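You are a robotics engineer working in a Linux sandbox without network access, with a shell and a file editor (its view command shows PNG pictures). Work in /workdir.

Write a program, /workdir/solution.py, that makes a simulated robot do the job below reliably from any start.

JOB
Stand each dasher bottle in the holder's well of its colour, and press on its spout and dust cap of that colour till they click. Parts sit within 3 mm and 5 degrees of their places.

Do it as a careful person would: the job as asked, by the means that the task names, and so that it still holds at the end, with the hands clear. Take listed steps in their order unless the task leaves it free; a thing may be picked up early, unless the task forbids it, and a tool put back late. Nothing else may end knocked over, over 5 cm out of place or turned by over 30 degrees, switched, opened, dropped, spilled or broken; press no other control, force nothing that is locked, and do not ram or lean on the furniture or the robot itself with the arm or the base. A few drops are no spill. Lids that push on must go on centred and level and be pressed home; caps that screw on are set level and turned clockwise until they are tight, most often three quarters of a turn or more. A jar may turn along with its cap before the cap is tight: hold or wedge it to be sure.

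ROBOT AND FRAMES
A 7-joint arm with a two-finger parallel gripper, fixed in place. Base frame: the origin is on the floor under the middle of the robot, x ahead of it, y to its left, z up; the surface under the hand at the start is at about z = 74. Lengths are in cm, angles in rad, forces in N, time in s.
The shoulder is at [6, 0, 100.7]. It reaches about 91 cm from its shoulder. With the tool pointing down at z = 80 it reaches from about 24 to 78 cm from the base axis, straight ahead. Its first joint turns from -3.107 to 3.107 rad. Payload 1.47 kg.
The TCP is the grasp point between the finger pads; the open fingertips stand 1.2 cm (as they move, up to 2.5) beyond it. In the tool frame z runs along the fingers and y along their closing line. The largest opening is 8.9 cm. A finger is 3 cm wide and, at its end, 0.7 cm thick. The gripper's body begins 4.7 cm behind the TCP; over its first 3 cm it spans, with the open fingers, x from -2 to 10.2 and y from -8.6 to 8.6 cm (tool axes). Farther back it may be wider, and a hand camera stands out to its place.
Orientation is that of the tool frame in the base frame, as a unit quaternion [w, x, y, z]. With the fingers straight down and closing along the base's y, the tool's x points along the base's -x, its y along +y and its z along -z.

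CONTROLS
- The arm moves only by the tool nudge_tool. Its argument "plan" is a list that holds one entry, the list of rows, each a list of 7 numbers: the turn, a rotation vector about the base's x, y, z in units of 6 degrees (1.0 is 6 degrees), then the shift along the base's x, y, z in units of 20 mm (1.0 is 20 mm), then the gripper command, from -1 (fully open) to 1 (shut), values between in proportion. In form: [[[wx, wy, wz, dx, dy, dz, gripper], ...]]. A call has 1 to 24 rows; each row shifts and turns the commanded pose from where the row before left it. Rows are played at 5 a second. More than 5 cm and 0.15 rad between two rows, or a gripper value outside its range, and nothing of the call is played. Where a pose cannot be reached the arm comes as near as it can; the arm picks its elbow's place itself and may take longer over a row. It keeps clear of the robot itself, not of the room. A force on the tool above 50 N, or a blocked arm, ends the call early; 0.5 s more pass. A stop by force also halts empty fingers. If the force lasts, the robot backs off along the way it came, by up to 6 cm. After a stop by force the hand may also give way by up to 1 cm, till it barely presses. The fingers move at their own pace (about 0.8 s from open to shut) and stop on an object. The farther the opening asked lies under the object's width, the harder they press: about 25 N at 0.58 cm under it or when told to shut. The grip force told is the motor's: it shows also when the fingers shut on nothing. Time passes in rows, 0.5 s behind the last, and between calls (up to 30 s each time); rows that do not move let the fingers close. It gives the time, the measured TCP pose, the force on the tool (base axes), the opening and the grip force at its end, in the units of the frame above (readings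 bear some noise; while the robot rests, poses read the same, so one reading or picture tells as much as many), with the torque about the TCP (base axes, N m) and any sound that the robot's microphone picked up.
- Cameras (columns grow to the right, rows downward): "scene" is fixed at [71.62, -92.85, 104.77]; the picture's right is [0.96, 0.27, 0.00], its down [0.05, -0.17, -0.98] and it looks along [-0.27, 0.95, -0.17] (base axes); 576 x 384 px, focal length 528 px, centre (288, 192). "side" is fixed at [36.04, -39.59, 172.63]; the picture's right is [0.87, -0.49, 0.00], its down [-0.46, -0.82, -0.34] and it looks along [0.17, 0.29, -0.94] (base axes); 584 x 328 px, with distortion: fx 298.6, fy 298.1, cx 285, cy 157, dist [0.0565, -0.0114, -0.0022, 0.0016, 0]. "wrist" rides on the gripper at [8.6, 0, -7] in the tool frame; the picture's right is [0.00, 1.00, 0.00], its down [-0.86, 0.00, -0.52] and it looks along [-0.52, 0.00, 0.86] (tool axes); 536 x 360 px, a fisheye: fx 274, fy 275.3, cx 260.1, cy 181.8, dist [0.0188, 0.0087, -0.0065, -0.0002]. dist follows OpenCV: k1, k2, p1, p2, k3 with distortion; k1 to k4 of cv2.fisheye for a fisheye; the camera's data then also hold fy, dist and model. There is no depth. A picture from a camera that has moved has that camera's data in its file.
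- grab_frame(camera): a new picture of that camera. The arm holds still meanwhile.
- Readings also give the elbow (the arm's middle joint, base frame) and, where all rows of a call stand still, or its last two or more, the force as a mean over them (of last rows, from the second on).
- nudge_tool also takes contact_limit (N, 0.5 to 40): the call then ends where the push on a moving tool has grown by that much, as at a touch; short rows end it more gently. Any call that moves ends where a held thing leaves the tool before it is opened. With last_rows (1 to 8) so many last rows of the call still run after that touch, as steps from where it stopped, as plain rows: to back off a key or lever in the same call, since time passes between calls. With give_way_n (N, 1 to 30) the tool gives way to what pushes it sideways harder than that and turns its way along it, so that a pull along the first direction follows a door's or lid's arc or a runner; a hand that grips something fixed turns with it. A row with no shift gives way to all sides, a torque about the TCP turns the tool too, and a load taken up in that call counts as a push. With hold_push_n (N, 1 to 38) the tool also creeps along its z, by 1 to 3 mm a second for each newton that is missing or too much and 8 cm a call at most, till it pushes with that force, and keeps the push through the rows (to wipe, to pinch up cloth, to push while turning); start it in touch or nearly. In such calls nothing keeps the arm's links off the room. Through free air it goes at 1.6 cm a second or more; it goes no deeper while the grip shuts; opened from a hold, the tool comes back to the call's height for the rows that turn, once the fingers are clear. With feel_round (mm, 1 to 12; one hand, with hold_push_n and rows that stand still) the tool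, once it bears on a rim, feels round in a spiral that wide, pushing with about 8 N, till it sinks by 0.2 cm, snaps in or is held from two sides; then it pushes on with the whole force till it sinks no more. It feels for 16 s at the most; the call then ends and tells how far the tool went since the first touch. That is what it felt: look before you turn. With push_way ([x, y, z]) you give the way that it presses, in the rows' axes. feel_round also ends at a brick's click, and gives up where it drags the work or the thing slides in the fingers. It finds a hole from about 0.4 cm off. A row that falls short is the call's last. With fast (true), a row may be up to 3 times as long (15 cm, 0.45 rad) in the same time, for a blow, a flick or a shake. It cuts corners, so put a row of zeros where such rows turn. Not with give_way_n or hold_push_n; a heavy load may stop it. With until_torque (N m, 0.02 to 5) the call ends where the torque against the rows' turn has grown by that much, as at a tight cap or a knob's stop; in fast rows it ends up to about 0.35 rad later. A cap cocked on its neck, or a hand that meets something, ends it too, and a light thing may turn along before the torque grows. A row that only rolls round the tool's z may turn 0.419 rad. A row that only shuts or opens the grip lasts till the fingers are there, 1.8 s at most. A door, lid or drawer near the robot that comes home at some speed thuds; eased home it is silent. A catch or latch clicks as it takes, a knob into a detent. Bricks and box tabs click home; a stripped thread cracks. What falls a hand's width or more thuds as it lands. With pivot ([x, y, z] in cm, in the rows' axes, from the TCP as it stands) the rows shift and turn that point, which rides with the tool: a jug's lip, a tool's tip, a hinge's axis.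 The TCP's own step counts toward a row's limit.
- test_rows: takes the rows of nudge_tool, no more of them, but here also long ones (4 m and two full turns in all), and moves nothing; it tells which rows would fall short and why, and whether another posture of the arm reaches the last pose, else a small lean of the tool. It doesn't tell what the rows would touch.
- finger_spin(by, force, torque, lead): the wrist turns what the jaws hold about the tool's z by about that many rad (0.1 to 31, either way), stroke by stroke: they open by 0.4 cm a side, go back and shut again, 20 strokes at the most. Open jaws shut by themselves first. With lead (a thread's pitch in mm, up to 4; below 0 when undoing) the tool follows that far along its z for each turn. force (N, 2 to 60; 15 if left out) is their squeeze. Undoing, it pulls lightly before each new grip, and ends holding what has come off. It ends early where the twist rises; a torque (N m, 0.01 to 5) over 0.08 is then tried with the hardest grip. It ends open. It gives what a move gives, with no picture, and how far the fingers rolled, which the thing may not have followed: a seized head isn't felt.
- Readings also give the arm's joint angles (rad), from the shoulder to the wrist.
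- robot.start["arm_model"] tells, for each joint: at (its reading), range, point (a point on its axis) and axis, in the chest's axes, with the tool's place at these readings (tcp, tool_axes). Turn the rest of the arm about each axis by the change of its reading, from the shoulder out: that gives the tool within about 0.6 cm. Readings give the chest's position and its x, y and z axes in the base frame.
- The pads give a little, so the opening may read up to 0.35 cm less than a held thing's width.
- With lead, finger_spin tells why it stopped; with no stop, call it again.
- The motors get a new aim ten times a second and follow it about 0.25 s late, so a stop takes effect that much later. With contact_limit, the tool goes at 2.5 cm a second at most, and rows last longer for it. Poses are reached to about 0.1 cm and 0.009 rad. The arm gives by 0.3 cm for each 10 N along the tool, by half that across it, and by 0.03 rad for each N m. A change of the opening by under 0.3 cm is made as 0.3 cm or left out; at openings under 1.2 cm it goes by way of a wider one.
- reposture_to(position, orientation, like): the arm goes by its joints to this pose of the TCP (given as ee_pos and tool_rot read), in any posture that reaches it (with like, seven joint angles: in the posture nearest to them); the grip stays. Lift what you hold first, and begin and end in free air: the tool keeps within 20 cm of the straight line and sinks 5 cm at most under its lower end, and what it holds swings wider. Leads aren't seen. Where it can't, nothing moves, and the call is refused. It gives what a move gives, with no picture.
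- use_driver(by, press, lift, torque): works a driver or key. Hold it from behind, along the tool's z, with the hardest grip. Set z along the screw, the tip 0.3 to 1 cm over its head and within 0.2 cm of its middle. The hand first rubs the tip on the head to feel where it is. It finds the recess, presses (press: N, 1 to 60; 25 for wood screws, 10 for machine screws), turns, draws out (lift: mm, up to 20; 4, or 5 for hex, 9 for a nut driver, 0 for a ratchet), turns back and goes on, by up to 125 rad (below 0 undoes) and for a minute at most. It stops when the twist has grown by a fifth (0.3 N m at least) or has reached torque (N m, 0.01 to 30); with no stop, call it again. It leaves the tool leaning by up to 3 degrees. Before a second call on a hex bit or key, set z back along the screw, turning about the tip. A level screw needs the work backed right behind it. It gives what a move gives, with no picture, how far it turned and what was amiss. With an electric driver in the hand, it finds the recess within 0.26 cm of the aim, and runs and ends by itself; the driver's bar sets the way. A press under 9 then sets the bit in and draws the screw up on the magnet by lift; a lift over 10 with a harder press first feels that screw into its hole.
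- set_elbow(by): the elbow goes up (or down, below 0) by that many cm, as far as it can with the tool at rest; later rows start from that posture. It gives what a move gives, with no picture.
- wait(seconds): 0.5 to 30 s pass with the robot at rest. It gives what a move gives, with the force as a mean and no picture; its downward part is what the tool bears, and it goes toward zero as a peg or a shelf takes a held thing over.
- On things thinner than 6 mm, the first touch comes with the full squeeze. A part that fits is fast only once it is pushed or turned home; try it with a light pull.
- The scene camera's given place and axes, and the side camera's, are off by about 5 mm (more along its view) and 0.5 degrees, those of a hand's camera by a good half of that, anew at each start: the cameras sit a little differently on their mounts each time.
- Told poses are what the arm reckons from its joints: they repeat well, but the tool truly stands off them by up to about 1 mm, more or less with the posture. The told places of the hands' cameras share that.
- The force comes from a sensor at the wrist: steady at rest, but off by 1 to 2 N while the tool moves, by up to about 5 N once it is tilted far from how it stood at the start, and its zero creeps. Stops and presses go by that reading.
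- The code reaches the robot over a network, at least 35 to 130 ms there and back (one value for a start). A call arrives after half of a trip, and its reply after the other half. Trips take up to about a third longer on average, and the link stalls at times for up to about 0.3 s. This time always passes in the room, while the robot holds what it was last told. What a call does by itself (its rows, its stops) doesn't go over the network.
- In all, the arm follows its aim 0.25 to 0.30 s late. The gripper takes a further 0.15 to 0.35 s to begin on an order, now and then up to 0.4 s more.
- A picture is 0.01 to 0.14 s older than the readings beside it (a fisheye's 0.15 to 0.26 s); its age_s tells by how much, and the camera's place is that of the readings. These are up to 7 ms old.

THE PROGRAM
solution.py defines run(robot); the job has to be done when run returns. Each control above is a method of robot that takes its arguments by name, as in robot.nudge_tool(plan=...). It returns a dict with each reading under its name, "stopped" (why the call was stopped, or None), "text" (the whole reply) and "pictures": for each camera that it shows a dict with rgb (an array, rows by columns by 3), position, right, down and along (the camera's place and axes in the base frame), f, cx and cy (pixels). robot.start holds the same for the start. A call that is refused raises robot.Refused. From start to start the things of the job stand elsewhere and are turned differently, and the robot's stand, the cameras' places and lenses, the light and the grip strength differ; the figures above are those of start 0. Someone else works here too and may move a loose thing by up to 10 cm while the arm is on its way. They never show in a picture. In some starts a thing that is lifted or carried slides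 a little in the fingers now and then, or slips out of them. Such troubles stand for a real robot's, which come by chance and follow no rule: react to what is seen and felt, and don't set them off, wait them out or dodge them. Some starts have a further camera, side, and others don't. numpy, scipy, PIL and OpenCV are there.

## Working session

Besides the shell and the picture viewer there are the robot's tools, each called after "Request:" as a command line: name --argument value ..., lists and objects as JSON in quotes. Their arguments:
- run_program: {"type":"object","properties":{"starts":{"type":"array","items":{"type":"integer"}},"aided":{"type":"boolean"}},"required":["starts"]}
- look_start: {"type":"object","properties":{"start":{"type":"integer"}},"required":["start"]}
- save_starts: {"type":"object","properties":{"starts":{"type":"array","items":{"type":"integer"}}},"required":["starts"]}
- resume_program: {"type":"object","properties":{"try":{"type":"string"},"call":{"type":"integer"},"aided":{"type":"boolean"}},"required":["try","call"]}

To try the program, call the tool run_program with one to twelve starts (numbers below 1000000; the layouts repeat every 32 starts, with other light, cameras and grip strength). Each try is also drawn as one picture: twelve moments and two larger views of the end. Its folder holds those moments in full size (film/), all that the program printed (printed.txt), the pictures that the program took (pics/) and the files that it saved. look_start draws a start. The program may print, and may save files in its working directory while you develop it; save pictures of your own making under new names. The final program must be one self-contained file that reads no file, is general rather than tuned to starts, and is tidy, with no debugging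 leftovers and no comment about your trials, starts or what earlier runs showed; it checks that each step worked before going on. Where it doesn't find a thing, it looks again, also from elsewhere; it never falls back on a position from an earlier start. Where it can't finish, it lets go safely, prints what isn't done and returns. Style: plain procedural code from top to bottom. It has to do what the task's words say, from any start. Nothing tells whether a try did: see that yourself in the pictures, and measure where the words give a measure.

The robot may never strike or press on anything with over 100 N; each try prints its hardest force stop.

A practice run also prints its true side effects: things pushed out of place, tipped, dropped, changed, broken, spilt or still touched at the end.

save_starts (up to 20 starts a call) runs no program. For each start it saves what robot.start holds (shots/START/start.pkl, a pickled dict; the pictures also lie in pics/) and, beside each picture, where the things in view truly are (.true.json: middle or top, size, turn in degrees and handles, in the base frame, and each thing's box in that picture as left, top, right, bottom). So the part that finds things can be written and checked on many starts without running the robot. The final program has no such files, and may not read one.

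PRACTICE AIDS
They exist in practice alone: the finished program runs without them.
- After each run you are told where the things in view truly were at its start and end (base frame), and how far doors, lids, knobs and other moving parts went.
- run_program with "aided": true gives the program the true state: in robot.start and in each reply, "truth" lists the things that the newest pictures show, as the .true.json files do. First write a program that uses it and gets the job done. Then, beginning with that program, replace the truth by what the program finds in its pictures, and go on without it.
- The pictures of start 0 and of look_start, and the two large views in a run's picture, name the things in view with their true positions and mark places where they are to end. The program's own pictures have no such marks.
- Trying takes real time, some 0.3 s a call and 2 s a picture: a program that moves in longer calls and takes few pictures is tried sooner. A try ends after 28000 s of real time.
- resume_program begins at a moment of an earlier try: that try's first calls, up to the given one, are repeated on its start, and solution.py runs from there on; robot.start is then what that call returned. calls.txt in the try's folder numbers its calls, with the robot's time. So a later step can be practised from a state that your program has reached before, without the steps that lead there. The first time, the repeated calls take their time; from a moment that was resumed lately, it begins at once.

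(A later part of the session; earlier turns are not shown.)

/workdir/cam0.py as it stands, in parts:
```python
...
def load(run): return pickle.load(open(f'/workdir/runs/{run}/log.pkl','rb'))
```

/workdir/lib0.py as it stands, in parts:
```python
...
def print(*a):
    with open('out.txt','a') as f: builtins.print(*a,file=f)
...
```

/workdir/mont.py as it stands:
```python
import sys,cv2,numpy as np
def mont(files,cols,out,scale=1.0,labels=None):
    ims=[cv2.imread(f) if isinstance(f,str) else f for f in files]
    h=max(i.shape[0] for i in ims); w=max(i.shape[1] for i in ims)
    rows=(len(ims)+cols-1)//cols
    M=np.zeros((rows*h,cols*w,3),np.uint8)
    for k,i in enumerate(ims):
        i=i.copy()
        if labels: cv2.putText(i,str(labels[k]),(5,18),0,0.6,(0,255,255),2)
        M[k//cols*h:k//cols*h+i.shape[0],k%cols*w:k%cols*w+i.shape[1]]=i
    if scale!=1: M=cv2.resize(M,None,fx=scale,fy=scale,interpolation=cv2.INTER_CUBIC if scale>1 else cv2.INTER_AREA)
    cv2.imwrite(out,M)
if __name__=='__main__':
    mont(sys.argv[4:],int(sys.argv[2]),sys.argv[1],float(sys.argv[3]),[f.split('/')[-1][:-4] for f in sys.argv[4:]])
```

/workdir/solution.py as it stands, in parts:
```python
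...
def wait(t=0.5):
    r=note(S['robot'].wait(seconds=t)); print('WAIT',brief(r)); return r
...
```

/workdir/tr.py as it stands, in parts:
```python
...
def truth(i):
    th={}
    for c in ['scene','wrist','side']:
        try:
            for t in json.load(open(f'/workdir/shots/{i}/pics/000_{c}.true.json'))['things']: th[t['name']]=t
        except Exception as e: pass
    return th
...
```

```bash
cd /workdir && ls runs/005_start0/pics runs/007_start0/pics | head -60 && python3 -c "
from cam0 import *
from mont import mont
L=load('004_start0')
print([(l['tag'],l['cam']) for l in L])
L7=load('007_start0')
print([(i,l['tag'],l['cam']) for i,l in enumerate(L7) if l['tag']])
mont([L[4]['pic']['rgb'][:,:,::-1],L[8]['pic']['rgb'][:,:,::-1],L7[1]['pic']['rgb'][:,:,::-1],L7[4]['pic']['rgb'][:,:,::-1]],2,'v/a.png',1.4)
print({k:v for k,v in L[4]['pic'].items() if k!='rgb'})
"
```

```text
runs/005_start0/pics:
000_scene.json
000_scene.png
000_side.json
000_side.png
000_wrist.json
000_wrist.png
007_scene.json
007_scene.png
010_scene.json
010_scene.png
013_scene.json
013_scene.png
016_scene.json
016_scene.png
022_scene.json
022_scene.png
025_scene.json
025_scene.png
028_scene.json
028_scene.png
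031_scene.json
031_scene.png
035_wrist.json
035_wrist.png
039_wrist.json
039_wrist.png
042_wrist.json
042_wrist.png
043_scene.json
043_scene.png
046_wrist.json
046_wrist.png
050_wrist.json
050_wrist.png
053_scene.json
053_scene.png
057_wrist.json
057_wrist.png
061_wrist.json
061_wrist.png
066_wrist.json
066_wrist.png
070_wrist.json
070_wrist.png
075_wrist.json
075_wrist.png
080_wrist.json
080_wrist.png
085_wrist.json
085_wrist.png
089_wrist.json
089_wrist.png

runs/007_start0/pics:
000_scene.json
000_scene.png
000_side.json
000_side.png
000_wrist.json
[('sweep', 'wrist'), ('sweep', 'wrist'), ('sweep', 'wrist'), ('survey', 'wrist'), ('survey', 'wrist'), ('survey', 'wrist'), ('survey', 'wrist'), ('yellow dust cap', 'wrist'), ('green dust cap', 'wrist'), ('purple dust cap', 'wrist'), ('purple spout', 'wrist')]
[(0, 'placed', 'wrist'), (1, 'hover', 'wrist'), (2, 'open', 'wrist'), (3, 'shut', 'wrist'), (4, 'lifted', 'wrist'), (5, 'over', 'wrist'), (6, 'over', 'scene'), (32, 'pressed', 'wrist'), (33, 'pressed', 'scene'), (34, 'left', 'wrist'), (35, 'hover', 'wrist'), (36, 'open', 'wrist'), (37, 'shut', 'wrist'), (38, 'lifted', 'wrist'), (39, 'over', 'wrist'), (40, 'over', 'scene'), (66, 'pressed', 'wrist'), (67, 'pressed', 'scene'), (68, 'left', 'wrist')]
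{'position': array([ 60.86,   6.94, 110.49]), 'right': array([ 0.9185, -0.3953, -0.0018]), 'down': array([-0.3793, -0.8825,  0.2779]), 'along': array([-0.1114, -0.2546, -0.9606]), 'f': 274.0, 'cx': 260.1, 'cy': 181.8, 'fy': 275.3, 'dist': array([ 0.0188,  0.0087, -0.0065, -0.0002]), 'model': 'fisheye', 'age_s': 0.256}
```

View /workdir/v/a.png

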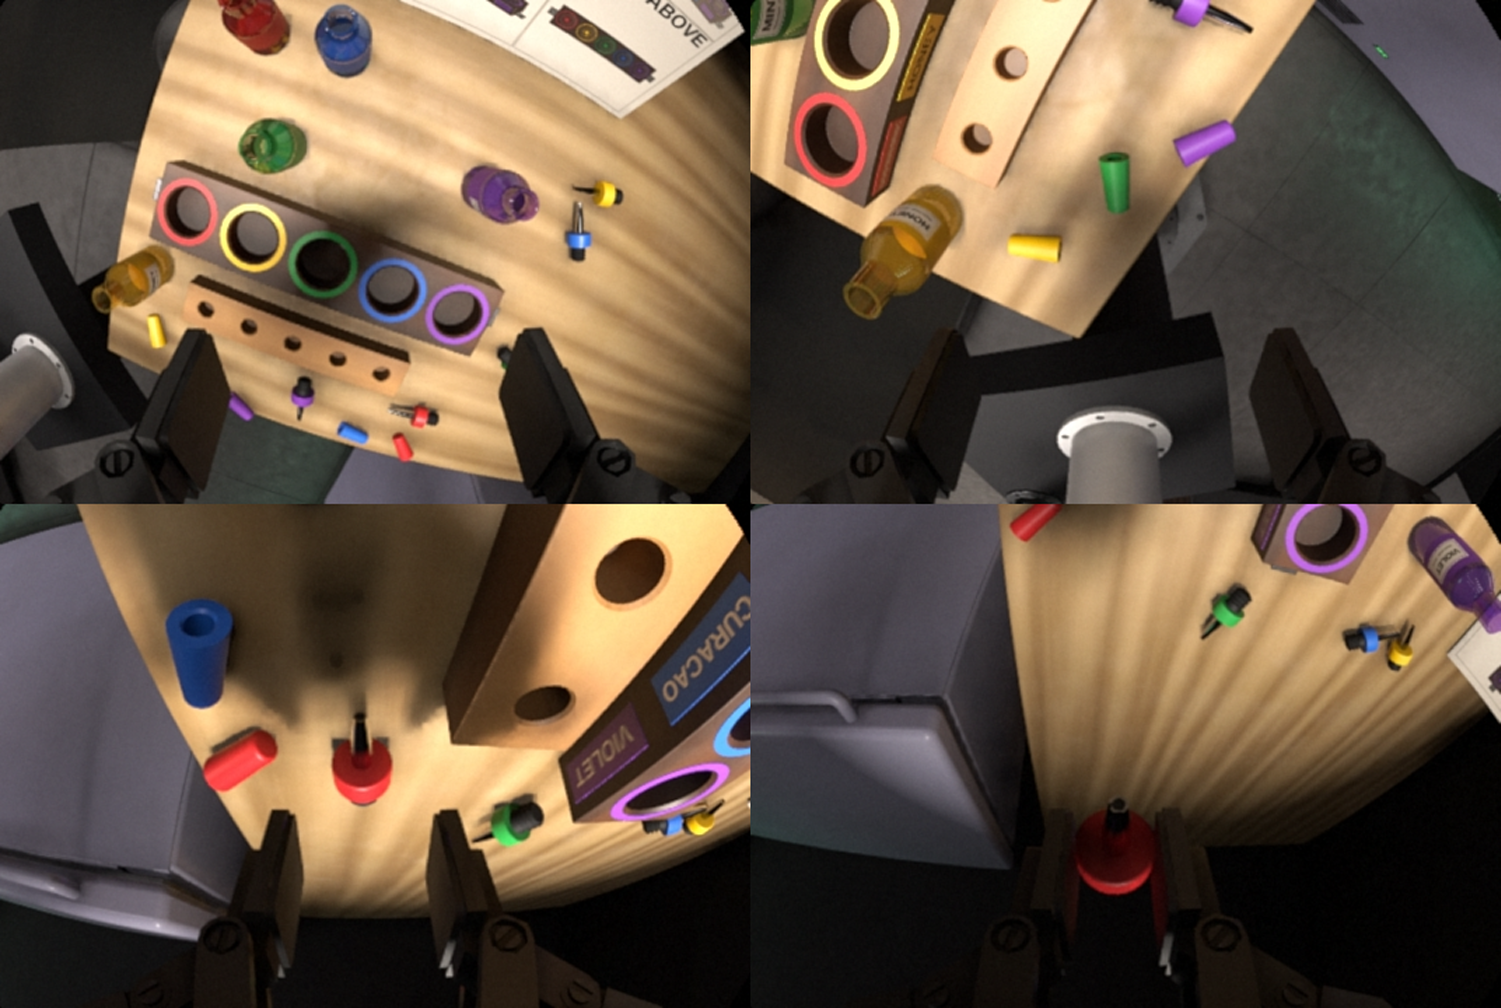

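```bash
mkdir -p /workdir/src && cd /workdir && cat > src/p1.py <<'EOF'
"""Stands five dasher bottles in their wells and presses on their spouts and dust caps.

Lengths are in cm, in the base frame. A thing is a body of revolution, placed by the middle of its lower end
(base) and its axis. A pose is a pair of the TCP's position and the tool's rotation matrix.
"""
from types import SimpleNamespace

import cv2
import numpy as np
from scipy.optimize import least_squares
from scipy.spatial.transform import Rotation

UP = np.array([0.0, 0.0, 1.0])
TABLE = 74.0
COLOURS = ["red", "yellow", "green", "blue", "purple"]

# Sections of each kind of thing: lower height, upper height, lower radius, upper radius, whether it is coloured.
SECTIONS = {
    "bottle": [(0, 7.0, 2.2, 2.2, True), (7.0, 8.6, 2.2, 1.17, True), (8.6, 10.5, 1.17, 1.17, True)],
    "spout": [(1.6, 3.0, 1.3, 1.3, True), (0, 1.6, 0.78, 0.8, False), (3.0, 6.1, 0.3, 0.17, False)],
    "dust cap": [(0, 3.6, 0.95, 0.68, True)],
}
LENGTH = {"bottle": 10.5, "spout": 6.1, "dust cap": 3.6}
MIDDLE = {"bottle": 3.5, "spout": 2.3, "dust cap": 1.8}

WELL_PITCH = 6.8
RING_RADII = (2.47, 3.11)
HOLDER_HALF = np.array([17.2, 3.8, 1.8])
BLOCK_HALF = np.array([12.0, 2.25, 1.3])
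BOARD_LEAN = np.radians(27)

SHOULDER = np.array([6.0, 0.0, 100.7])
UPPER_ARM = np.array([5.25, 0.0, 29.3])
FOREARM = np.array([-7.75, 0.0, 34.25])
HAND = np.array([-7.6, 0.0, 24.69])
FLANGE = np.diag([-1.0, -1.0, 1.0])
JOINT_LOW = np.array([-2.9, -1.9, -2.9, 0.55, -2.9, -1.55, -2.9])
JOINT_HIGH = np.array([2.9, 1.9, 2.9, 2.9, 2.9, 2.9, 2.9])
CAMERA = np.array([8.6, 0.0, -7.0])
CAMERA_SQUINT = np.radians(31.2)
FULL_OPENING = 8.88

# Boxes round the gripper's body, its side box, the wrist, the camera and its strut: x, y and z ranges in the tool frame.
HAND_BOXES = [(-2.2, 2.2, -5, 5, -7.5, -4.6), (-3.6, 3.6, -5.2, 5.2, -17, -7.5), (-5.6, -3.3, -2.5, 2.5, -11.7, -8.1),
              (-3.8, 3.8, -3.8, 3.8, -24, -17), (7.6, 10.5, -1.4, 1.4, -9.7, -6.6), (3.5, 8, -1, 1, -12.5, -9)]


# ---------------------------------------------------------------- geometry

def norm(v):
    return np.linalg.norm(v, axis=-1)


def unit(v):
    return v / (norm(v)[..., None] + 1e-12)


def ramp(x, zero, one):
    return np.clip((x - zero) / (one - zero), 0, 1)


def wrap(angle):
    return (angle + np.pi) % (2 * np.pi) - np.pi


def bearing(v):
    return np.arctan2(v[1], v[0])


def rot_z(angle):
    c, s, o = np.cos(angle), np.sin(angle), np.zeros_like(angle)
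    return np.stack([c, -s, o, s, c, o, o, o, o + 1], -1).reshape(np.shape(angle) + (3, 3))


def rot_y(angle):
    c, s, o = np.cos(angle), np.sin(angle), np.zeros_like(angle)
    return np.stack([c, o, s, o, o + 1, o, -s, o, c], -1).reshape(np.shape(angle) + (3, 3))


def rot_about(vector):
    return Rotation.from_rotvec(vector).as_matrix()


def tool_frame(heading, tilt):
    """The tool with its camera on the side of `heading`, its fingers pointing `tilt` from straight down to that side."""
    return rot_z(heading) @ rot_y(-tilt) @ np.diag([1.0, -1.0, -1.0])


def raised(pose, by):
    return pose[0] + by * UP, pose[1]


def middle(thing):
    return thing.base + MIDDLE[thing.kind] * thing.axis


def forward(q):
    """TCP, tool rotation, elbow and wrist for joint angles."""
    rot = rot_z(q[..., 0]) @ rot_y(q[..., 1]) @ rot_z(q[..., 2])
    elbow = SHOULDER + rot @ UPPER_ARM
    rot = rot @ rot_y(q[..., 3])
    wrist = elbow + rot @ FOREARM
    rot = rot @ rot_z(q[..., 4]) @ rot_y(q[..., 5])
    return wrist + rot @ HAND, rot @ rot_z(q[..., 6]) @ FLANGE, elbow, wrist


def strain(q):
    """How far postures are from an easy one: elbow up, wrist untwisted, arm neither folded nor stretched."""
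    return (q[..., 2] ** 2 + 0.2 * q[..., 4] ** 2 + 0.02 * q[..., 6] ** 2 + 2 * ramp(q[..., 3], 2.55, 2.9)
            + ramp(q[..., 3], 0.9, 0.55) + 0.5 * ramp(abs(q[..., 6]), 2.5, 2.9))


def posture(pose, near=None):
    """The easiest joint angles for a pose (or those nearest to `near`), or None if it is out of reach."""
    q7 = np.linspace(-2.9, 2.9, 500)
    rot6 = pose[1] @ FLANGE @ rot_z(-q7)
    span = pose[0] - rot6 @ HAND - SHOULDER
    bend = (norm(span) ** 2 - UPPER_ARM @ UPPER_ARM - FOREARM @ FOREARM) / (2 * norm(UPPER_ARM) * norm(FOREARM))
    q4 = np.arctan2(*UPPER_ARM[::2]) - np.arctan2(*FOREARM[::2]) + np.arccos(np.clip(bend, -1, 1))
    in_forearm = rot_y(-q4) @ UPPER_ARM + FOREARM
    in_hand = np.einsum("nji,nj->ni", rot6, span)
    sine = -in_hand[:, 1] / in_forearm[:, 0]
    twist = np.arcsin(np.clip(sine, -1, 1))
    found = []
    for q5 in (twist, wrap(np.pi - twist)):
        q6 = wrap(np.arctan2(in_forearm[:, 0] * np.cos(q5), in_forearm[:, 2]) - np.arctan2(in_hand[:, 0], in_hand[:, 2]))
        m = rot6 @ rot_y(-q6) @ rot_z(-q5) @ rot_y(-q4)
        for s in (1, -1):
            found.append(np.stack([np.arctan2(s * m[:, 1, 2], s * m[:, 0, 2]), s * np.arccos(np.clip(m[:, 2, 2], -1, 1)),
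                                   np.arctan2(s * m[:, 2, 1], -s * m[:, 2, 0]), q4, q5, q6, q7], 1))
    q = np.concatenate(found)[np.tile((abs(bend) < 1) & (abs(sine) < 1), 4)]
    q = q[((q > JOINT_LOW) & (q < JOINT_HIGH)).all(1)]
    if len(q):
        return q[np.argmin(strain(q) if near is None else norm(q - near))]
    return None


def fingertip(opening):
    """How far the fingertips stand beyond the TCP."""
    return np.sqrt(30.25 - (opening / 2 - 0.9) ** 2) - 3


def box_surface(x0, x1, y0, y1, z0, z1):
    ticks = [np.linspace(a, b, int((b - a) / 2) + 2) for a, b in ((x0, x1), (y0, y1), (z0, z1))]
    grid = np.stack(np.meshgrid(*ticks), -1).reshape(-1, 3)
    return grid[((grid == (x0, y0, z0)) | (grid == (x1, y1, z1))).any(1)]


def hand_points(opening):
    """Points on the hand in the tool frame, and the gap that each is to keep."""
    profile = [(0, 0), (0.7, 0), (0.7, 1.0), (1.3, 1.3), (1.35, 2.5), (1.4, 3.7), (2.6, 4.8), (3.8, 5.9), (4.8, 7), (4.6, 8.5)]
    fingers = np.array([(x, side * (opening / 2 + out), fingertip(opening) - back)
                        for out, back in profile for x in np.linspace(-1.5, 1.5, 5) for side in (1, -1)])
    points = np.concatenate([fingers] + [box_surface(*box) for box in HAND_BOXES])
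    return points, 0.1 + 0.7 * ramp(fingertip(opening) - points[:, 2], 2, 8)


def thing_points(kind, base, axis):
    """Points on the surface of a thing."""
    across = unit(np.cross(axis, [0.3, 0.9, 0.1]))
    rim = np.array([rot_about(axis * a) @ across for a in np.arange(8) * np.pi / 4])
    return np.concatenate([base + (h0 + t * (h1 - h0)) * axis + (r0 + t * (r1 - r0)) * rim
                           for h0, h1, r0, r1, _ in SECTIONS[kind] for t in (0, 0.5, 1)])


def box_distance(box, points):
    over = abs((points - box.centre) @ box.frame) - box.half
    return norm(np.maximum(over, 0)) + np.minimum(over.max(-1), 0)


def thing_distance(thing, points):
    height = (points - thing.base) @ thing.axis
    radius = norm(points - thing.base - height[..., None] * thing.axis)
    gaps = []
    for h0, h1, r0, r1, _ in SECTIONS[thing.kind]:
        out, over = radius - np.interp(height, (h0, h1), (r0, r1)), abs(height - (h0 + h1) / 2) - (h1 - h0) / 2
        gaps.append(np.hypot(np.maximum(out, 0), np.maximum(over, 0)) + np.minimum(np.maximum(out, over), 0))
    return np.min(gaps, 0)


def distance(job, points, things):
    """Distance of points from the robot's column, the fittings on the table and the given things."""
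    gaps = np.hypot(norm(points[..., :2] - SHOULDER[:2]), np.maximum(points[..., 2] - 106, 0)) - 9
    for box in job.fittings.values():
        gaps = np.minimum(gaps, box_distance(box, points))
    for thing in things:
        close = norm(points - middle(thing)) < LENGTH[thing.kind] + 3
        gaps[close] = np.minimum(gaps[close], thing_distance(thing, points[close]))
    return gaps


def on_table(job, but=None):
    return [t for t in job.things if t.base is not None and t is not job.held and t is not but]


def arm_gap(job, q):
    """The least gap between the arm's links and the fittings or the height of the tallest thing."""
    tcp, rot, elbow, wrist = forward(q)
    spots = np.stack([elbow, (elbow + wrist) / 2, (elbow + 3 * wrist) / 4, wrist, tcp - 25 * rot[..., 2]])
    return min([spots[..., 2].min() - TABLE - 14] + [box_distance(b, spots).min() for b in job.fittings.values()]) - 6
EOF
cat > src/p2.py <<'EOF'


# ---------------------------------------------------------------- motion

def note(job, reply):
    """Keeps the readings of a reply."""
    job.reading = reply
    job.pose = np.array(reply["ee_pos"], float), Rotation.from_quat(np.roll(reply["tool_rot"], -1)).as_matrix()
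    job.clicked |= bool(reply.get("heard")) and any(word in str(reply["heard"]) for word in ("snap", "click"))
    return reply


def move(job, pose, step=3.0, **guard):
    """Moves the tool straight to a pose, `step` cm a row. Tells whether it went all the way."""
    shift = pose[0] - job.aim[0]
    turn = Rotation.from_matrix(pose[1] @ job.aim[1].T).as_rotvec()
    count = int(max(1, np.ceil(norm(shift) / step), np.ceil(norm(turn) / 0.14)))
    row = [*(turn / count / np.radians(6)).tolist(), *(shift / count / 2).tolist(), job.grip]
    for done in range(0, count, 24):
        reply = note(job, job.robot.nudge_tool(plan=[[row] * min(24, count - done)], **guard))
        if reply["stopped"] or any(key.startswith("out of reach") for key in reply):
            job.aim = job.pose
            return False
    job.aim = pose
    return True


def set_opening(job, opening):
    job.grip = float(np.clip(1 - 2 * opening / FULL_OPENING, -1, 1))
    note(job, job.robot.nudge_tool(plan=[[[0.0] * 6 + [job.grip]]]))


def swing_is_free(job, q0, q1):
    """Whether hand, load and arm stay clear, and a held bottle upright, as the joints turn from q0 to q1."""
    q = np.linspace(q0, q1, 30)
    tcp, rot, _, _ = forward(q)
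    points = hand_points(job.reading["opening"])[0][::2]
    if job.held:
        points = np.concatenate([points, thing_points(job.held.kind, *job.hold)])
        heights = (rot @ job.hold[1])[:, 2]
        if job.held.kind == "bottle" and heights.min() < min(heights[0], heights[-1]) - 0.05:
            return False
    points = tcp[:, None] + points @ rot.transpose(0, 2, 1)
    gaps = np.minimum(distance(job, points, on_table(job)), points[..., 2] - job.floor).min(1)
    return gaps.min() > min(2.5, gaps[0] - 0.2, gaps[-1] - 0.2) and arm_gap(job, q) > 1


def swing(job, pose, q):
    try:
        reply = job.robot.reposture_to(position=pose[0].tolist(), like=q.tolist(),
                                       orientation=np.roll(Rotation.from_matrix(pose[1]).as_quat(), 1).tolist())
    except job.robot.Refused as refusal:
        dbg('REFUSED', pose[0], q, refusal)  #DBG
        return False
    note(job, reply)
    job.aim = job.pose if reply["stopped"] else pose
    return not reply["stopped"]


def travel(job, pose):
    """Goes to a pose: straight up as far as needed, across by the joints, and straight down."""
    for rise, drop in sorted(((a, b) for a in range(0, 31, 5) for b in range(0, 31, 5)), key=lambda ab: sum(ab) + max(ab)):
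        now = np.array(job.reading["joint angles"])
        q0 = posture(raised(job.aim, rise), now) if rise else now
        q1 = posture(raised(pose, drop))
        if q0 is not None and q1 is not None and swing_is_free(job, q0, q1):
            dbg('travel', pose[0], 'rise', rise, 'drop', drop, q1)  #DBG
            return ((not rise or move(job, raised(job.aim, rise))) and swing(job, raised(pose, drop), q1)
                    and (not drop or move(job, pose)))
    dbg('NO PATH', pose[0])  #DBG
    return False
EOF
cat > src/p3.py <<'EOF'


# ---------------------------------------------------------------- pictures

def colour_maps(rgb):
    """How much each pixel has of each of the five colours, and how dark it is."""
    image = cv2.GaussianBlur(rgb.astype(np.float32) / 255, (0, 0), 0.7)
    hue, sat, val = cv2.split(cv2.cvtColor(image, cv2.COLOR_RGB2HSV))
    wood = (hue > 18) & (hue < 48) & (sat > 0.22) & (sat < 0.65) & (val > 0.3)
    wood_hue, wood_sat = (np.median(hue[wood]), np.median(sat[wood])) if wood.sum() > 2000 else (32, 0.42)
    red = (hue + 180) % 360 - 180
    yellow = np.minimum(hue - wood_hue, 20) / 12 + (sat - wood_sat - 0.13) / 0.3
    maps = [ramp(red, 0.65 * wood_hue, 0.25 * wood_hue) * ramp(red, -30, -18) * ramp(sat, 0.2, 0.4),
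            ramp(yellow, 0.45, 1.15) * ramp(hue, 85, 70) * ramp(hue - wood_hue, -4, 0) * ramp(sat, 0.15, 0.3),
            ramp(hue, 65, 100) * ramp(hue, 175, 160) * ramp(sat, 0.12, 0.3),
            ramp(hue, 185, 200) * ramp(hue, 250, 238) * ramp(sat, 0.15, 0.35),
            ramp(hue, 245, 260) * ramp(hue, 340, 320) * ramp(sat, 0.17, 0.35)]
    maps = {name: np.float32(m * ramp(sat * val, 0.03, 0.07)) for name, m in zip(COLOURS, maps)}
    maps["dark"] = -0.8 * np.log(image[..., 0] + np.float32(0.05))
    return maps


def mount(pic, correction):
    """Sets a picture's camera place: the told one, shifted and turned by `correction` in the camera's axes."""
    pic.position = pic.told[0] + pic.told[1] @ correction[:3]
    pic.axes = pic.told[1] @ rot_about(correction[3:])


def project(pic, points):
    d = (points - pic.position) @ pic.axes
    off = np.hypot(d[..., 0], d[..., 1]) + 1e-9
    angle = np.minimum(np.arctan2(off, d[..., 2]), 1.5)
    a2, k = angle * angle, pic.dist
    return pic.centre + pic.focal * d[..., :2] * (angle * (1 + a2 * (k[0] + a2 * (k[1] + a2 * (k[2] + a2 * k[3])))) / off)[..., None]


def sample(image, pixels):
    return cv2.remap(image, np.float32(pixels), None, cv2.INTER_LINEAR)


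def paint(image, pic, points, value, grow=1):
    """Fills the outline of a convex body."""
    hull = cv2.convexHull(np.int32(np.round(project(pic, points))))
    cv2.fillConvexPoly(image, hull, value)
    cv2.polylines(image, [hull], True, value, grow)


def unpack(frame, pose, opening, correction):
    """A picture with its camera, its colour maps and a mask of what the fingers leave free."""
    axes = Rotation.from_matrix(np.stack([frame["right"], frame["down"], frame["along"]], 1)).as_matrix()
    pic = SimpleNamespace(told=(np.array(frame["position"]), axes), pose=pose, dist=frame["dist"],
                          centre=np.array([frame["cx"], frame["cy"]]), focal=np.array([frame["f"], frame["fy"]]),
                          rgb=frame["rgb"], maps=colour_maps(frame["rgb"]))
    mount(pic, correction)
    pic.free = np.pad(np.ones(np.array(pic.rgb.shape[:2]) - 8, np.float32), 4)
    for side in (1, -1):
        for inner, outer, near, far in ((0.1, 1.3, 0, 3.8), (0.1, 3.5, 3, 7)):
            y0, y1 = sorted(side * (opening / 2 + np.array([inner, outer])))
            finger = box_surface(-1.55, 1.55, y0, y1, fingertip(opening) - far, fingertip(opening) - near)
            paint(pic.free, pic, pose[0] + finger @ pose[1].T, 0)
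    return pic


def take_picture(job):
    note(job, job.robot.wait(seconds=0.6))
    frame = job.robot.grab_frame(camera="wrist")["pictures"]["wrist"]
    return unpack(frame, job.pose, job.reading["opening"], job.correction)


def view_pose(eye, target, heading):
    """The pose that puts the camera at `eye`, looking at `target`, on the hand's side `heading`."""
    sight = unit(target - eye)
    turn = np.cross(-UP, sight)
    rot = rot_about(unit(turn) * np.arccos(-sight[2])) @ tool_frame(heading, CAMERA_SQUINT)
    return eye - rot @ CAMERA, rot


def look_from(job, eye, target, turn=0.0):
    """A picture of `target` from `eye`, or from as near to it as the arm gets; None if it gets to no such place."""
    inward = unit((SHOULDER - eye) * [1, 1, 0])
    for back, share in ((0, 1), (0, 0.5), (0, 0), (5, 0), (-5, 0), (10, 0), (-10, 0), (16, 0), (24, 0)):
        pose = view_pose(eye + back * inward, target, bearing(-inward) + share * turn)
        q = posture(pose)
        if q is None or strain(q) > 1.5:
            continue
        points = pose[0] + hand_points(FULL_OPENING)[0] @ pose[1].T
        if distance(job, points, on_table(job)).min() > 2.5 and travel(job, pose):
            return take_picture(job)
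    return None


def plan_grid(origin, frame, half, step):
    """Points of a level grid round `origin`, with columns along the frame's x and rows along its y."""
    x, y = np.meshgrid(*[np.arange(-h, h + step / 2, step) for h in half])
    return origin + np.stack([x, y, 0 * x], -1) @ frame.T


def plan_view(pics, name, grid):
    """The mean over the pictures of one map, as it falls on a grid of points."""
    total, weight = 0, 0.3
    for pic in pics:
        pixels = project(pic, grid)
        seen = sample(pic.free, pixels)
        total, weight = total + seen * sample(pic.maps[name], pixels), weight + seen
    return total / weight


def edge_offsets(image, pixels, normals, reach):
    """How far along each normal the nearest strong fall of the image lies, and how large that fall is."""
    t = np.arange(-reach - 1.5, reach + 1.6, 0.5)
    values = sample(image, pixels[:, None] + normals[:, None] * t[:, None])
    falls, t = values[:, :-4] - values[:, 4:], t[2:-2]
    best = (falls * np.exp(-0.5 * (t / (reach + 0.5)) ** 2)).argmax(1)
    size = falls[np.arange(len(best)), best]
    weights = np.clip(falls - 0.5 * size[:, None], 0, None) * (abs(t - t[best, None]) <= 2)
    return weights @ t / (weights.sum(1) + 1e-9), size


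# ---------------------------------------------------------------- finding the holder

def spot_holder(pics):
    """Centre and heading of the row of five coloured rings, and how well it matches."""
    step = 0.4
    grid = plan_grid(np.array([35, 10, TABLE + 3.6]), np.eye(3), (60, 80), step)
    radius = norm(plan_grid(np.zeros(3), np.eye(3), (4.4, 4.4), step))
    ring, beside = abs(radius - 2.8) < 0.4, abs(abs(radius - 2.8) - 1.2) < 0.4
    kernel = np.float32(ring / ring.sum() - beside / beside.sum())
    matches = [np.sqrt(np.clip(cv2.filter2D(plan_view(pics, c, grid), -1, kernel), 0, 1)) for c in COLOURS]
    best = (0, None, None)
    for heading in np.radians(np.arange(0, 360, 1.5)):
        along = rot_z(heading)[:2, 0] * WELL_PITCH / step
        total = sum(np.roll(m, np.int32(np.round((2 - i) * along)), (1, 0)) for i, m in enumerate(matches)) / 5
        if total.max() > best[0]:
            best = (total.max(), grid.reshape(-1, 3)[total.argmax()], heading)
    return best


def ring_points(place, grow=0.0):
    """Points on the inner and outer edges of the rings, and +1 for outer ones, -1 for inner ones."""
    well, outer, angle = [a.ravel() for a in np.meshgrid(np.arange(-2, 3), [0, 1], np.arange(32) * np.pi / 16)]
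    radius = np.take(RING_RADII, outer) + grow
    local = np.stack([well * WELL_PITCH + radius * np.cos(angle), radius * np.sin(angle), 0 * angle], 1)
    return place[:3] + local @ rot_z(place[3]).T, 2 * outer - 1


def fit_rings(pics, place, correction):
    """Fits the holder's place (x, y, z, heading) and the camera's mount to the rings' edges in the pictures."""
    def misses(x, edges):
        for pic in pics:
            mount(pic, x[4:])
        points = ring_points(x[:4])[0]
        gaps = [((project(pic, points[ok]) - pixels) * normals).sum(1) for pic, (ok, pixels, normals) in zip(pics, edges)]
        return np.concatenate(gaps + [x[4:7] / 0.2, x[7:] / 0.005])

    x = np.concatenate([place, correction])
    for reach in (4, 3, 2, 1.5, 1.5):
        edges = []
        points, sides = ring_points(x[:4])
        for pic in pics:
            mount(pic, x[4:])
            pixels = project(pic, points)
            outward = project(pic, ring_points(x[:4], 0.1)[0]) - pixels
            normals = unit(outward) * sides[:, None]
            offsets, size = edge_offsets(cv2.GaussianBlur(np.float32(pic.rgb.max(2)), (0, 0), 0.6), pixels, normals, reach)
            ok = (size > 20) & (norm(outward) > 0.35) & (sample(pic.free, pixels[None])[0] > 0.99)
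            edges.append((ok, (pixels + normals * offsets[:, None])[ok], normals[ok]))
        x = least_squares(misses, x, loss="cauchy", f_scale=0.5, x_scale="jac", args=(edges,)).x
    return x[:4], x[4:], (abs(misses(x, edges)) < 0.7).sum()


def set_holder(job, place):
    frame = rot_z(place[3])
    centre = np.array([place[0], place[1], TABLE + HOLDER_HALF[2]])
    job.place = place
    job.fittings["holder"] = SimpleNamespace(centre=centre, frame=frame, half=HOLDER_HALF)


def by_holder(job, along, behind, height):
    """The point that far along the row of wells, behind it and above the table."""
    return np.array([*job.place[:2], TABLE + height]) + rot_z(job.place[3]) @ [along, behind, 0]


def find_holder(job):
    """Looks round from high up until the rings show."""
    pics = []
    for count, heading in enumerate(np.radians([0, 45, 22, -40, 85, -20, 65]), 1):
        eye = rot_z(heading) @ [48, 0, TABLE + 52]
        pics += filter(None, [look_from(job, eye, eye - 52 * UP)])
        if count >= 2 and pics:
            match, centre, along = spot_holder(pics)
            dbg('holder', match, centre, np.degrees(along))  #DBG
            if match > 0.4:
                set_holder(job, np.append(centre, along))
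                return True
    return False


def survey(job, shift=0.0):
    """Pictures of the whole work place from five sides."""
    pics = []
    for along, behind, height, turn in ((-13, -11, 40, 1.0), (-13, 8, 42, 0), (2, 0, 40, -1.2), (17, 8, 42, 0), (15, -11, 40, 0.8)):
        eye = by_holder(job, along + shift, behind + shift / 2, height)
        pics += filter(None, [look_from(job, eye, by_holder(job, along * 0.6, behind * 0.6, 0), turn)])
    return pics
EOF
cat > src/dev.py <<'EOF'


import pickle, time, builtins
np.set_printoptions(precision=2, suppress=True, linewidth=200)
DEV = SimpleNamespace(log=[], truth={}, job=None, t0=time.time(), calls=0)
def dbg(*a):
    a = [round(float(x), 2) if isinstance(x, (float, np.floating)) else x for x in a]
    t = DEV.job.reading.get('time') if DEV.job is not None and hasattr(DEV.job, 'reading') else 0
    with open('out.txt', 'a') as f: builtins.print(f'[{DEV.calls}|{t:.0f}]', *a, file=f)
class Spy:
    def __init__(s, r): s.r = r; s.Refused = r.Refused; s.start = r.start; s.keep(r.start)
    def keep(s, out):
        if 'truth' in out: DEV.truth.update({t['name']: t for t in out['truth']})
    def __getattr__(s, name):
        def call(**kw):
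            DEV.calls += 1
            out = getattr(s.r, name)(**kw); s.keep(out); job = DEV.job
            if name == 'grab_frame':
                cam = kw['camera']
                DEV.log.append(dict(frame=out['pictures'][cam], pose=job.pose, opening=job.reading['opening'], truth=out.get('truth'), call=DEV.calls, cam=cam, correction=job.correction.copy()))
                dbg('PIC', len(DEV.log) - 1)
            elif name != 'wait' or out.get('heard'):
                odd = {k: out[k] for k in out if k not in ('text', 'truth', 'pictures', 'chest position', 'chest axes', 'elbow', 'joint angles', "joints allow a turn about the tool's z of", 'time', 'tool_rot', 'ft_torque', 'mean force', 'ee_pos', 'wrist_force', 'opening', 'finger_force') and out[k] is not None}
                dbg('   .', name[:5], {k: v for k, v in kw.items() if k not in ('plan', 'position', 'orientation', 'like')} or '', out['ee_pos'], 'F', out['wrist_force'], 'w', out['opening'], out['finger_force'], odd or '')
            return out
        return call
def dump(): pickle.dump(DEV.log, open('log.pkl', 'wb'))
EOF
cat > src/x1.py <<'EOF'
def run(robot):
    job = SimpleNamespace(robot=Spy(robot), fittings={}, things=[], held=None, clicked=False, grip=-1.0, correction=np.zeros(6), floor=TABLE + 30)
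    DEV.job = job
    note(job, robot.start); job.aim = job.pose
    move(job, (np.array([*job.aim[0][:2], 114.0]), job.aim[1]))
    if not find_holder(job):
        print('no holder'); dump(); return
    n = len(DEV.log)
    job.floor = TABLE + 14
    f = rot_z(job.place[3]) @ rot_about([-BOARD_LEAN, 0, 0])
    job.fittings['board'] = SimpleNamespace(centre=by_holder(job, 0, 23, 0) + f @ [0, 5, 15], frame=f, half=np.array([30, 5, 15.5]))
    pics = survey(job)
    for l in DEV.log[n:]: l['tag'] = 'survey'
    place, job.correction, count = fit_rings(pics, job.place, job.correction)
    dbg('rings', place, job.correction[:3], np.degrees(job.correction[3:]), count)
    set_holder(job, place)
    names = [k for k in DEV.truth if 'spout' in k[-5:] or 'cap' in k or k.endswith('bottle')]
    for k in sorted(names, key=lambda k: bearing(DEV.truth[k]['centre'])):
        c = np.array(DEV.truth[k]['centre'])
        if look_from(job, np.array([c[0], c[1], TABLE + 30]), c): DEV.log[-1]['tag'] = k
    dump()
EOF
cat > build.py <<'EOF'
import sys,re
parts=sys.argv[1:]
final='final' in parts
txt=''.join(open(f'/workdir/src/{p}.py').read() for p in parts if p!='final')
if final: txt=''.join(l for l in txt.splitlines(True) if '#DBG' not in l)
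open('/workdir/solution.py','w').write(txt)
print(len(txt.splitlines()),'lines')
EOF
python3 build.py p1 p2 p3 dev x1 && python3 -c "
import solution as s, numpy as np, time
from cam0 import load
for run in ['004_start0','004_start1','004_start3','004_start4']:
    L=load(run)
    def up(l):
        r=l['read']; return s.unpack(l['pic'],(np.array(r['ee_pos']),s.Rotation.from_quat(np.roll(r['tool_rot'],-1)).as_matrix()),r['opening'],np.zeros(6))
    pics=[up(l) for l in L]
    t=time.time(); m,c,h=s.spot_holder(pics[:3]); print(m,c,np.degrees(h),time.time()-t)
    t=time.time(); p,k,n=s.fit_rings(pics[3:7],np.append(c,h),np.zeros(6)); print(p,k[:3],np.degrees(k[3:]),n,time.time()-t)
import cv2
cv2.imwrite('v/a.png',np.uint8(pics[5].rgb[:,:,::-1]*(0.6+0.4*pics[5].free[...,None])+ (1-pics[5].free[...,None])*[60,0,0]))
t=time.time()
for i in range(100): s.posture((np.array([50,0,90.]),s.tool_frame(0.,0.)))
print((time.time()-t)/100, len(s.hand_points(3)[0]))
"
```

```text
523 lines
0.66595477 [53.4 -0.8 77.6] 315.0 0.19086980819702148
[53.36 -0.97 77.61  5.5 ] [-0.12 -0.15  0.18] [0.03 0.35 0.24] 1120 0.18562698364257812
0.8069264 [39.4 41.6 77.6] 315.0 0.1579434871673584
[39.17 41.35 77.45  5.5 ] [-0.01  0.16  0.5 ] [0.21 0.13 0.06] 1003 0.22025728225708008
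0.79143256 [48.6 37.6 77.6] 0.0 0.16466307640075684
[48.47 37.04 77.53  0.  ] [0.03 0.29 0.55] [ 0.06  0.12 -0.05] 1107 0.1856389045715332
0.77948445 [39.8 41.2 77.6] 315.0 0.16183686256408691
[39.25 41.37 77.81  5.49] [-0.5   0.39 -0.36] [0.14 0.1  0.4 ] 1187 0.20375370979309082
0.000599377155303955 516
```

View /workdir/v/a.png

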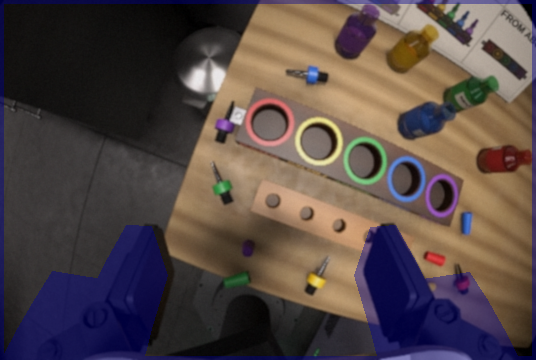

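Request:
run_program --starts '[0,12]' --aided true

```text
start 0: the program ran to its end; ended at 77 s after 65 calls; force stops 0; side effects: none; picture: runs/008_start0/film.png
truly, at the start (base frame, cm): red dasher bottle middle [57.0, 20.8, 79.2], turned 177.0 degrees; yellow dasher bottle middle [35.8, 5.4, 79.2], turned 53.0 degrees; green dasher bottle middle [54.1, 10.1, 79.2], turned -30.0 degrees; blue dasher bottle middle [62.9, 15.6, 79.2], turned -136.0 degrees; purple dasher bottle middle [69.9, -1.0, 79.2], turned -55.0 degrees; red spout middle [54.5, -22.1, 75.3], turned -137.0 degrees; red dust cap middle [51.5, -26.7, 74.8], turned 88.0 degrees; yellow spout middle [81.7, -5.7, 75.3], turned -121.0 degrees; yellow dust cap middle [31.5, -1.1, 74.8], turned 70.0 degrees; green spout middle [67.6, -21.0, 75.3], turned -148.0 degrees; green dust cap middle [34.4, -7.7, 74.8], turned 170.0 degrees; blue spout middle [78.3, -8.8, 75.3], turned -8.0 degrees; blue dust cap middle [46.8, -22.3, 74.8], turned -58.0 degrees; purple spout middle [43.7, -15.1, 75.3], turned 154.0 degrees; purple dust cap middle [35.9, -13.7, 74.8], turned -78.0 degrees; spout block middle [46.8, -7.6, 75.3], turned -45.0 degrees
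truly, at the end (base frame, cm): red dasher bottle middle [57.0, 20.8, 79.2], turned 177.0 degrees; yellow dasher bottle middle [35.8, 5.4, 79.2], turned 53.0 degrees; green dasher bottle middle [54.1, 10.1, 79.2], turned -30.0 degrees; blue dasher bottle middle [62.9, 15.6, 79.2], turned -136.0 degrees; purple dasher bottle middle [69.9, -1.0, 79.2], turned -55.0 degrees; red spout middle [54.5, -22.1, 75.3], turned -137.0 degrees; red dust cap middle [51.5, -26.7, 74.8], turned 88.0 degrees; yellow spout middle [81.7, -5.7, 75.3], turned -121.0 degrees; yellow dust cap middle [31.5, -1.1, 74.8], turned 70.0 degrees; green spout middle [67.6, -21.0, 75.3], turned -148.0 degrees; green dust cap middle [34.4, -7.7, 74.8], turned 170.0 degrees; blue spout middle [78.3, -8.8, 75.3], turned -8.0 degrees; blue dust cap middle [46.8, -22.3, 74.8], turned -58.0 degrees; purple spout middle [43.7, -15.1, 75.3], turned 154.0 degrees; purple dust cap middle [35.9, -13.7, 74.8], turned -78.0 degrees; dasher bottle leaflet middle [79.6, 22.1, 87.3], turned -45.0 degrees

start 12: the program ran to its end; ended at 76 s after 67 calls; force stops 0; side effects: none; picture: runs/008_start12/film.png
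truly, at the start (base frame, cm): red dasher bottle middle [48.9, 62.5, 79.2], turned 105.0 degrees; yellow dasher bottle middle [11.1, 65.7, 79.2], turned 92.0 degrees; green dasher bottle middle [31.0, 59.8, 79.2], turned -156.0 degrees; blue dasher bottle middle [20.9, 59.8, 79.2], turned 169.0 degrees; purple dasher bottle middle [12.0, 55.3, 79.2], turned 16.0 degrees; red spout middle [22.4, 52.3, 75.3], turned 67.0 degrees; red dust cap middle [32.0, 31.7, 74.8], turned 179.0 degrees; yellow spout middle [40.4, 60.5, 75.3], turned 24.0 degrees; yellow dust cap middle [17.5, 27.5, 74.8], turned -141.0 degrees; green spout middle [49.3, 51.7, 75.3], turned 0.0 degrees; green dust cap middle [51.1, 55.6, 74.8], turned 2.0 degrees; blue spout middle [24.8, 29.6, 75.3], turned -140.0 degrees; blue dust cap middle [41.5, 31.1, 74.8], turned 18.0 degrees; purple spout middle [42.8, 40.5, 75.3], turned -139.0 degrees; purple dust cap middle [11.1, 33.6, 74.8], turned 59.0 degrees; spout block middle [28.5, 37.7, 75.3], turned 0.0 degrees
truly, at the end (base frame, cm): red dasher bottle middle [48.9, 62.5, 79.2], turned 105.0 degrees; yellow dasher bottle middle [11.1, 65.7, 79.2], turned 92.0 degrees; green dasher bottle middle [31.0, 59.8, 79.2], turned -156.0 degrees; blue dasher bottle middle [20.9, 59.8, 79.2], turned 169.0 degrees; purple dasher bottle middle [12.0, 55.3, 79.2], turned 16.0 degrees; red spout middle [22.4, 52.3, 75.3], turned 67.0 degrees; red dust cap middle [32.0, 31.7, 74.8], turned 179.0 degrees; yellow spout middle [40.4, 60.5, 75.3], turned 24.0 degrees; yellow dust cap middle [17.5, 27.5, 74.8], turned -141.0 degrees; green spout middle [49.3, 51.7, 75.3], turned 0.0 degrees; green dust cap middle [51.1, 55.6, 74.8], turned 2.0 degrees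; blue spout middle [24.8, 29.6, 75.3], turned -140.0 degrees; blue dust cap middle [41.5, 31.1, 74.8], turned 18.0 degrees; purple spout middle [42.8, 40.5, 75.3], turned -139.0 degrees; purple dust cap middle [11.1, 33.6, 74.8], turned 59.0 degrees; dasher bottle leaflet middle [34.7, 81.8, 87.3], turned -1.0 degrees
```

```bash
cd /workdir && head -70 runs/008_start0/out.txt | cut -c1-170; grep -h "rings\|NO \|REFUS\|holder" runs/008_start*/out.txt; grep -c PIC runs/008_start*/out.txt
```

```text
[1|0]    . nudge  [41.64, -0.65, 114.04] F [-0.1, -0.5, 0.0] w 8.88 0.1 
[1|1] travel [ 44.27   0.   115.56] rise 0 drop 0 [-0.01 -0.73  0.01  2.33  0.01  0.99 -0.01]
[2|1]    . repos  [44.31, 0.02, 115.55] F [-0.1, -0.1, -0.1] w 8.88 0.0 
[4|6] PIC 0
[4|6] travel [ 31.57  31.06 115.56] rise 0 drop 0 [ 0.87 -0.66  0.01  2.29  0.01  0.96 -0.01]
[5|6]    . repos  [31.57, 31.03, 115.57] F [0.0, -0.5, -0.2] w 8.88 0.0 
[7|10] PIC 1
[7|10] holder 0.71 [53.4 -0.8 77.6] 315.0
[7|10] travel [ 36.25  -2.71 103.42] rise 0 drop 0 [-0.82 -0.86  0.21  2.64  0.81  1.37 -1.92]
[8|10] REFUSED [ 36.25  -2.71 103.42] [-0.82 -0.86  0.21  2.64  0.81  1.37 -1.92] it found no way there; nothing moved
[8|10] travel [ 34.98  -1.39 103.19] rise 0 drop 0 [-0.97 -0.61  0.2   2.55 -2.26 -1.08  1.41]
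[9|10]    . repos  [35.0, -1.36, 103.22] F [-0.2, -0.5, -0.1] w 8.88 0.0 
[11|16] PIC 2
[11|16] travel [ 46.66  11.45 105.71] rise 0 drop 0 [ 0.29 -0.58  0.03  2.52 -0.18  0.67  0.08]
[12|16]    . repos  [46.68, 11.51, 105.66] F [0.0, -0.2, -0.5] w 8.88 0.0 
[14|20] PIC 3
[14|20] travel [ 53.47   1.47 103.63] rise 0 drop 0 [ 0.28 -0.06 -0.01  1.99 -0.56  1.24  1.7 ]
[15|20]    . repos  [53.53, 1.53, 103.63] F [0.3, -0.1, -0.2] w 8.88 0.0 
[17|24] PIC 4
[17|24] travel [ 65.69  -6.15 106.36] rise 0 drop 0 [-0.11  0.13 -0.    1.74  0.05  0.9  -0.02]
[18|24]    . repos  [65.73, -6.15, 106.35] F [-0.2, -0.3, -0.1] w 8.88 0.1 
[20|28] PIC 5
[20|28] travel [ 52.55 -18.85 103.54] rise 0 drop 0 [-0.66 -0.06  0.04  2.04  0.69  1.1  -1.31]
[21|28]    . repos  [52.6, -18.84, 103.56] F [-0.3, -0.6, -0.6] w 8.88 0.0 
[23|32] PIC 6
[23|32] rings [53.38 -1.03 77.9   5.5 ] [-0.11 -0.25 -0.05] [-0.09  0.38  0.12] 1541
[23|32] travel [ 48.28 -24.81  93.56] rise 0 drop 0 [-0.54 -0.15  0.01  2.54  0.01  0.21 -0.01]
[24|32]    . repos  [48.3, -24.76, 93.57] F [-0.3, -0.3, 0.2] w 8.88 0.0 
[26|36] PIC 7
[26|36] travel [ 43.53 -20.51  93.56] rise 0 drop 0 [-0.49 -0.38 -0.01  2.75 -0.01  0.23  0.01]
[27|36]    . repos  [43.52, -20.47, 93.53] F [0.0, -0.6, 0.0] w 8.88 0.0 
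[29|38] PIC 8
[29|38] travel [ 51.11 -20.55  93.56] rise 0 drop 0 [-0.41 -0.14 -0.02  2.53 -0.01  0.21  0.01]
[30|38]    . repos  [51.06, -20.54, 93.53] F [0.1, -0.2, -0.2] w 8.88 0.1 
[32|42] PIC 9
[32|42] travel [ 38.71 -14.99  95.33] rise 0 drop 0 [-0.44 -0.52  0.01  2.63  0.01  0.82 -0.01]
[33|42]    . repos  [38.78, -15.01, 95.35] F [-0.3, -0.2, 0.0] w 8.88 0.1 
[35|45] PIC 10
[35|45] travel [ 43.27 -14.93  94.35] rise 0 drop 0 [-0.39 -0.44  0.01  2.67  0.01  0.54 -0.01]
[36|45]    . repos  [43.33, -14.94, 94.37] F [-0.5, -0.3, 0.1] w 8.88 0.1 
[38|48] PIC 11
[38|48] travel [ 64.07 -19.8   93.56] rise 0 drop 0 [-0.34  0.22  0.01  2.09 -0.01  0.29  0.01]
[39|48]    . repos  [63.99, -19.76, 93.57] F [0.0, -0.2, -0.3] w 8.88 0.0 
[41|51] PIC 12
[41|51] travel [37.38 -8.51 95.33] rise 0 drop 0 [-0.27 -0.67  0.01  2.73  0.01  0.87 -0.01]
[42|51]    . repos  [37.36, -8.56, 95.27] F [-0.1, -0.5, 0.2] w 8.88 0.0 
[44|55] PIC 13
[44|55] travel [74.6  -8.35 93.56] rise 0 drop 0 [-0.11  0.46 -0.01  1.75  0.01  0.39 -0.01]
[45|55]    . repos  [74.63, -8.37, 93.68] F [-0.1, -0.4, 0.3] w 8.88 0.1 
[47|59] PIC 14
[47|59] travel [77.98 -5.42 93.56] rise 0 drop 0 [-0.07  0.56 -0.01  1.59  0.01  0.45 -0.01]
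[48|59]    . repos  [77.92, -5.54, 93.52] F [-0.4, -0.5, 0.1] w 8.88 0.0 
[50|62] PIC 15
[50|62] travel [66.17 -0.94 93.56] rise 0 drop 0 [-0.    0.19 -0.01  2.14  0.01  0.27 -0.01]
[51|62]    . repos  [66.16, -1.0, 93.55] F [-0.2, -0.2, -0.1] w 8.88 0.1 
[53|65] PIC 16
[53|65] travel [38.39  5.87 95.71] rise 0 drop 0 [ 0.17 -0.61  0.01  2.66  0.01  0.93 -0.01]
[54|65]    . repos  [38.37, 5.84, 95.73] F [0.0, -0.1, -0.1] w 8.88 0.0 
[56|69] PIC 17
[56|69] travel [50.45  9.33 93.56] rise 0 drop 0 [ 0.2  -0.28  0.01  2.66  0.01  0.21 -0.01]
[57|69]    . repos  [50.51, 9.34, 93.51] F [-0.1, -0.6, 0.0] w 8.88 0.1 
[59|72] PIC 18
[59|72] travel [59.3  14.61 93.56] rise 0 drop 0 [ 0.33  0.04 -0.06  2.32  0.01  0.23 -0.01]
[60|72]    . repos  [59.34, 14.6, 93.53] F [-0.2, -0.9, 0.2] w 8.88 0.0 
[62|74] PIC 19
[62|74] travel [53.55 19.39 93.56] rise 0 drop 0 [ 0.36 -0.08  0.03  2.46  0.01  0.21 -0.01]
[63|74]    . repos  [53.59, 19.39, 93.52] F [-0.1, -0.5, -0.3] w 8.88 0.1 
[65|77] PIC 20
[7|10] holder 0.71 [53.4 -0.8 77.6] 315.0
[8|10] REFUSED [ 36.25  -2.71 103.42] [-0.82 -0.86  0.21  2.64  0.81  1.37 -1.92] it found no way there; nothing moved
[23|32] rings [53.38 -1.03 77.9   5.5 ] [-0.11 -0.25 -0.05] [-0.09  0.38  0.12] 1541
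[7|9] holder 0.83 [28.6 47.2 77.6] 0.0
[22|30] rings [28.62 46.99 77.49 -0.  ] [ 0.11  0.36 -0.02] [-0.01  0.07  0.21] 1507
runs/008_start0/out.txt:21
runs/008_start12/out.txt:22
```

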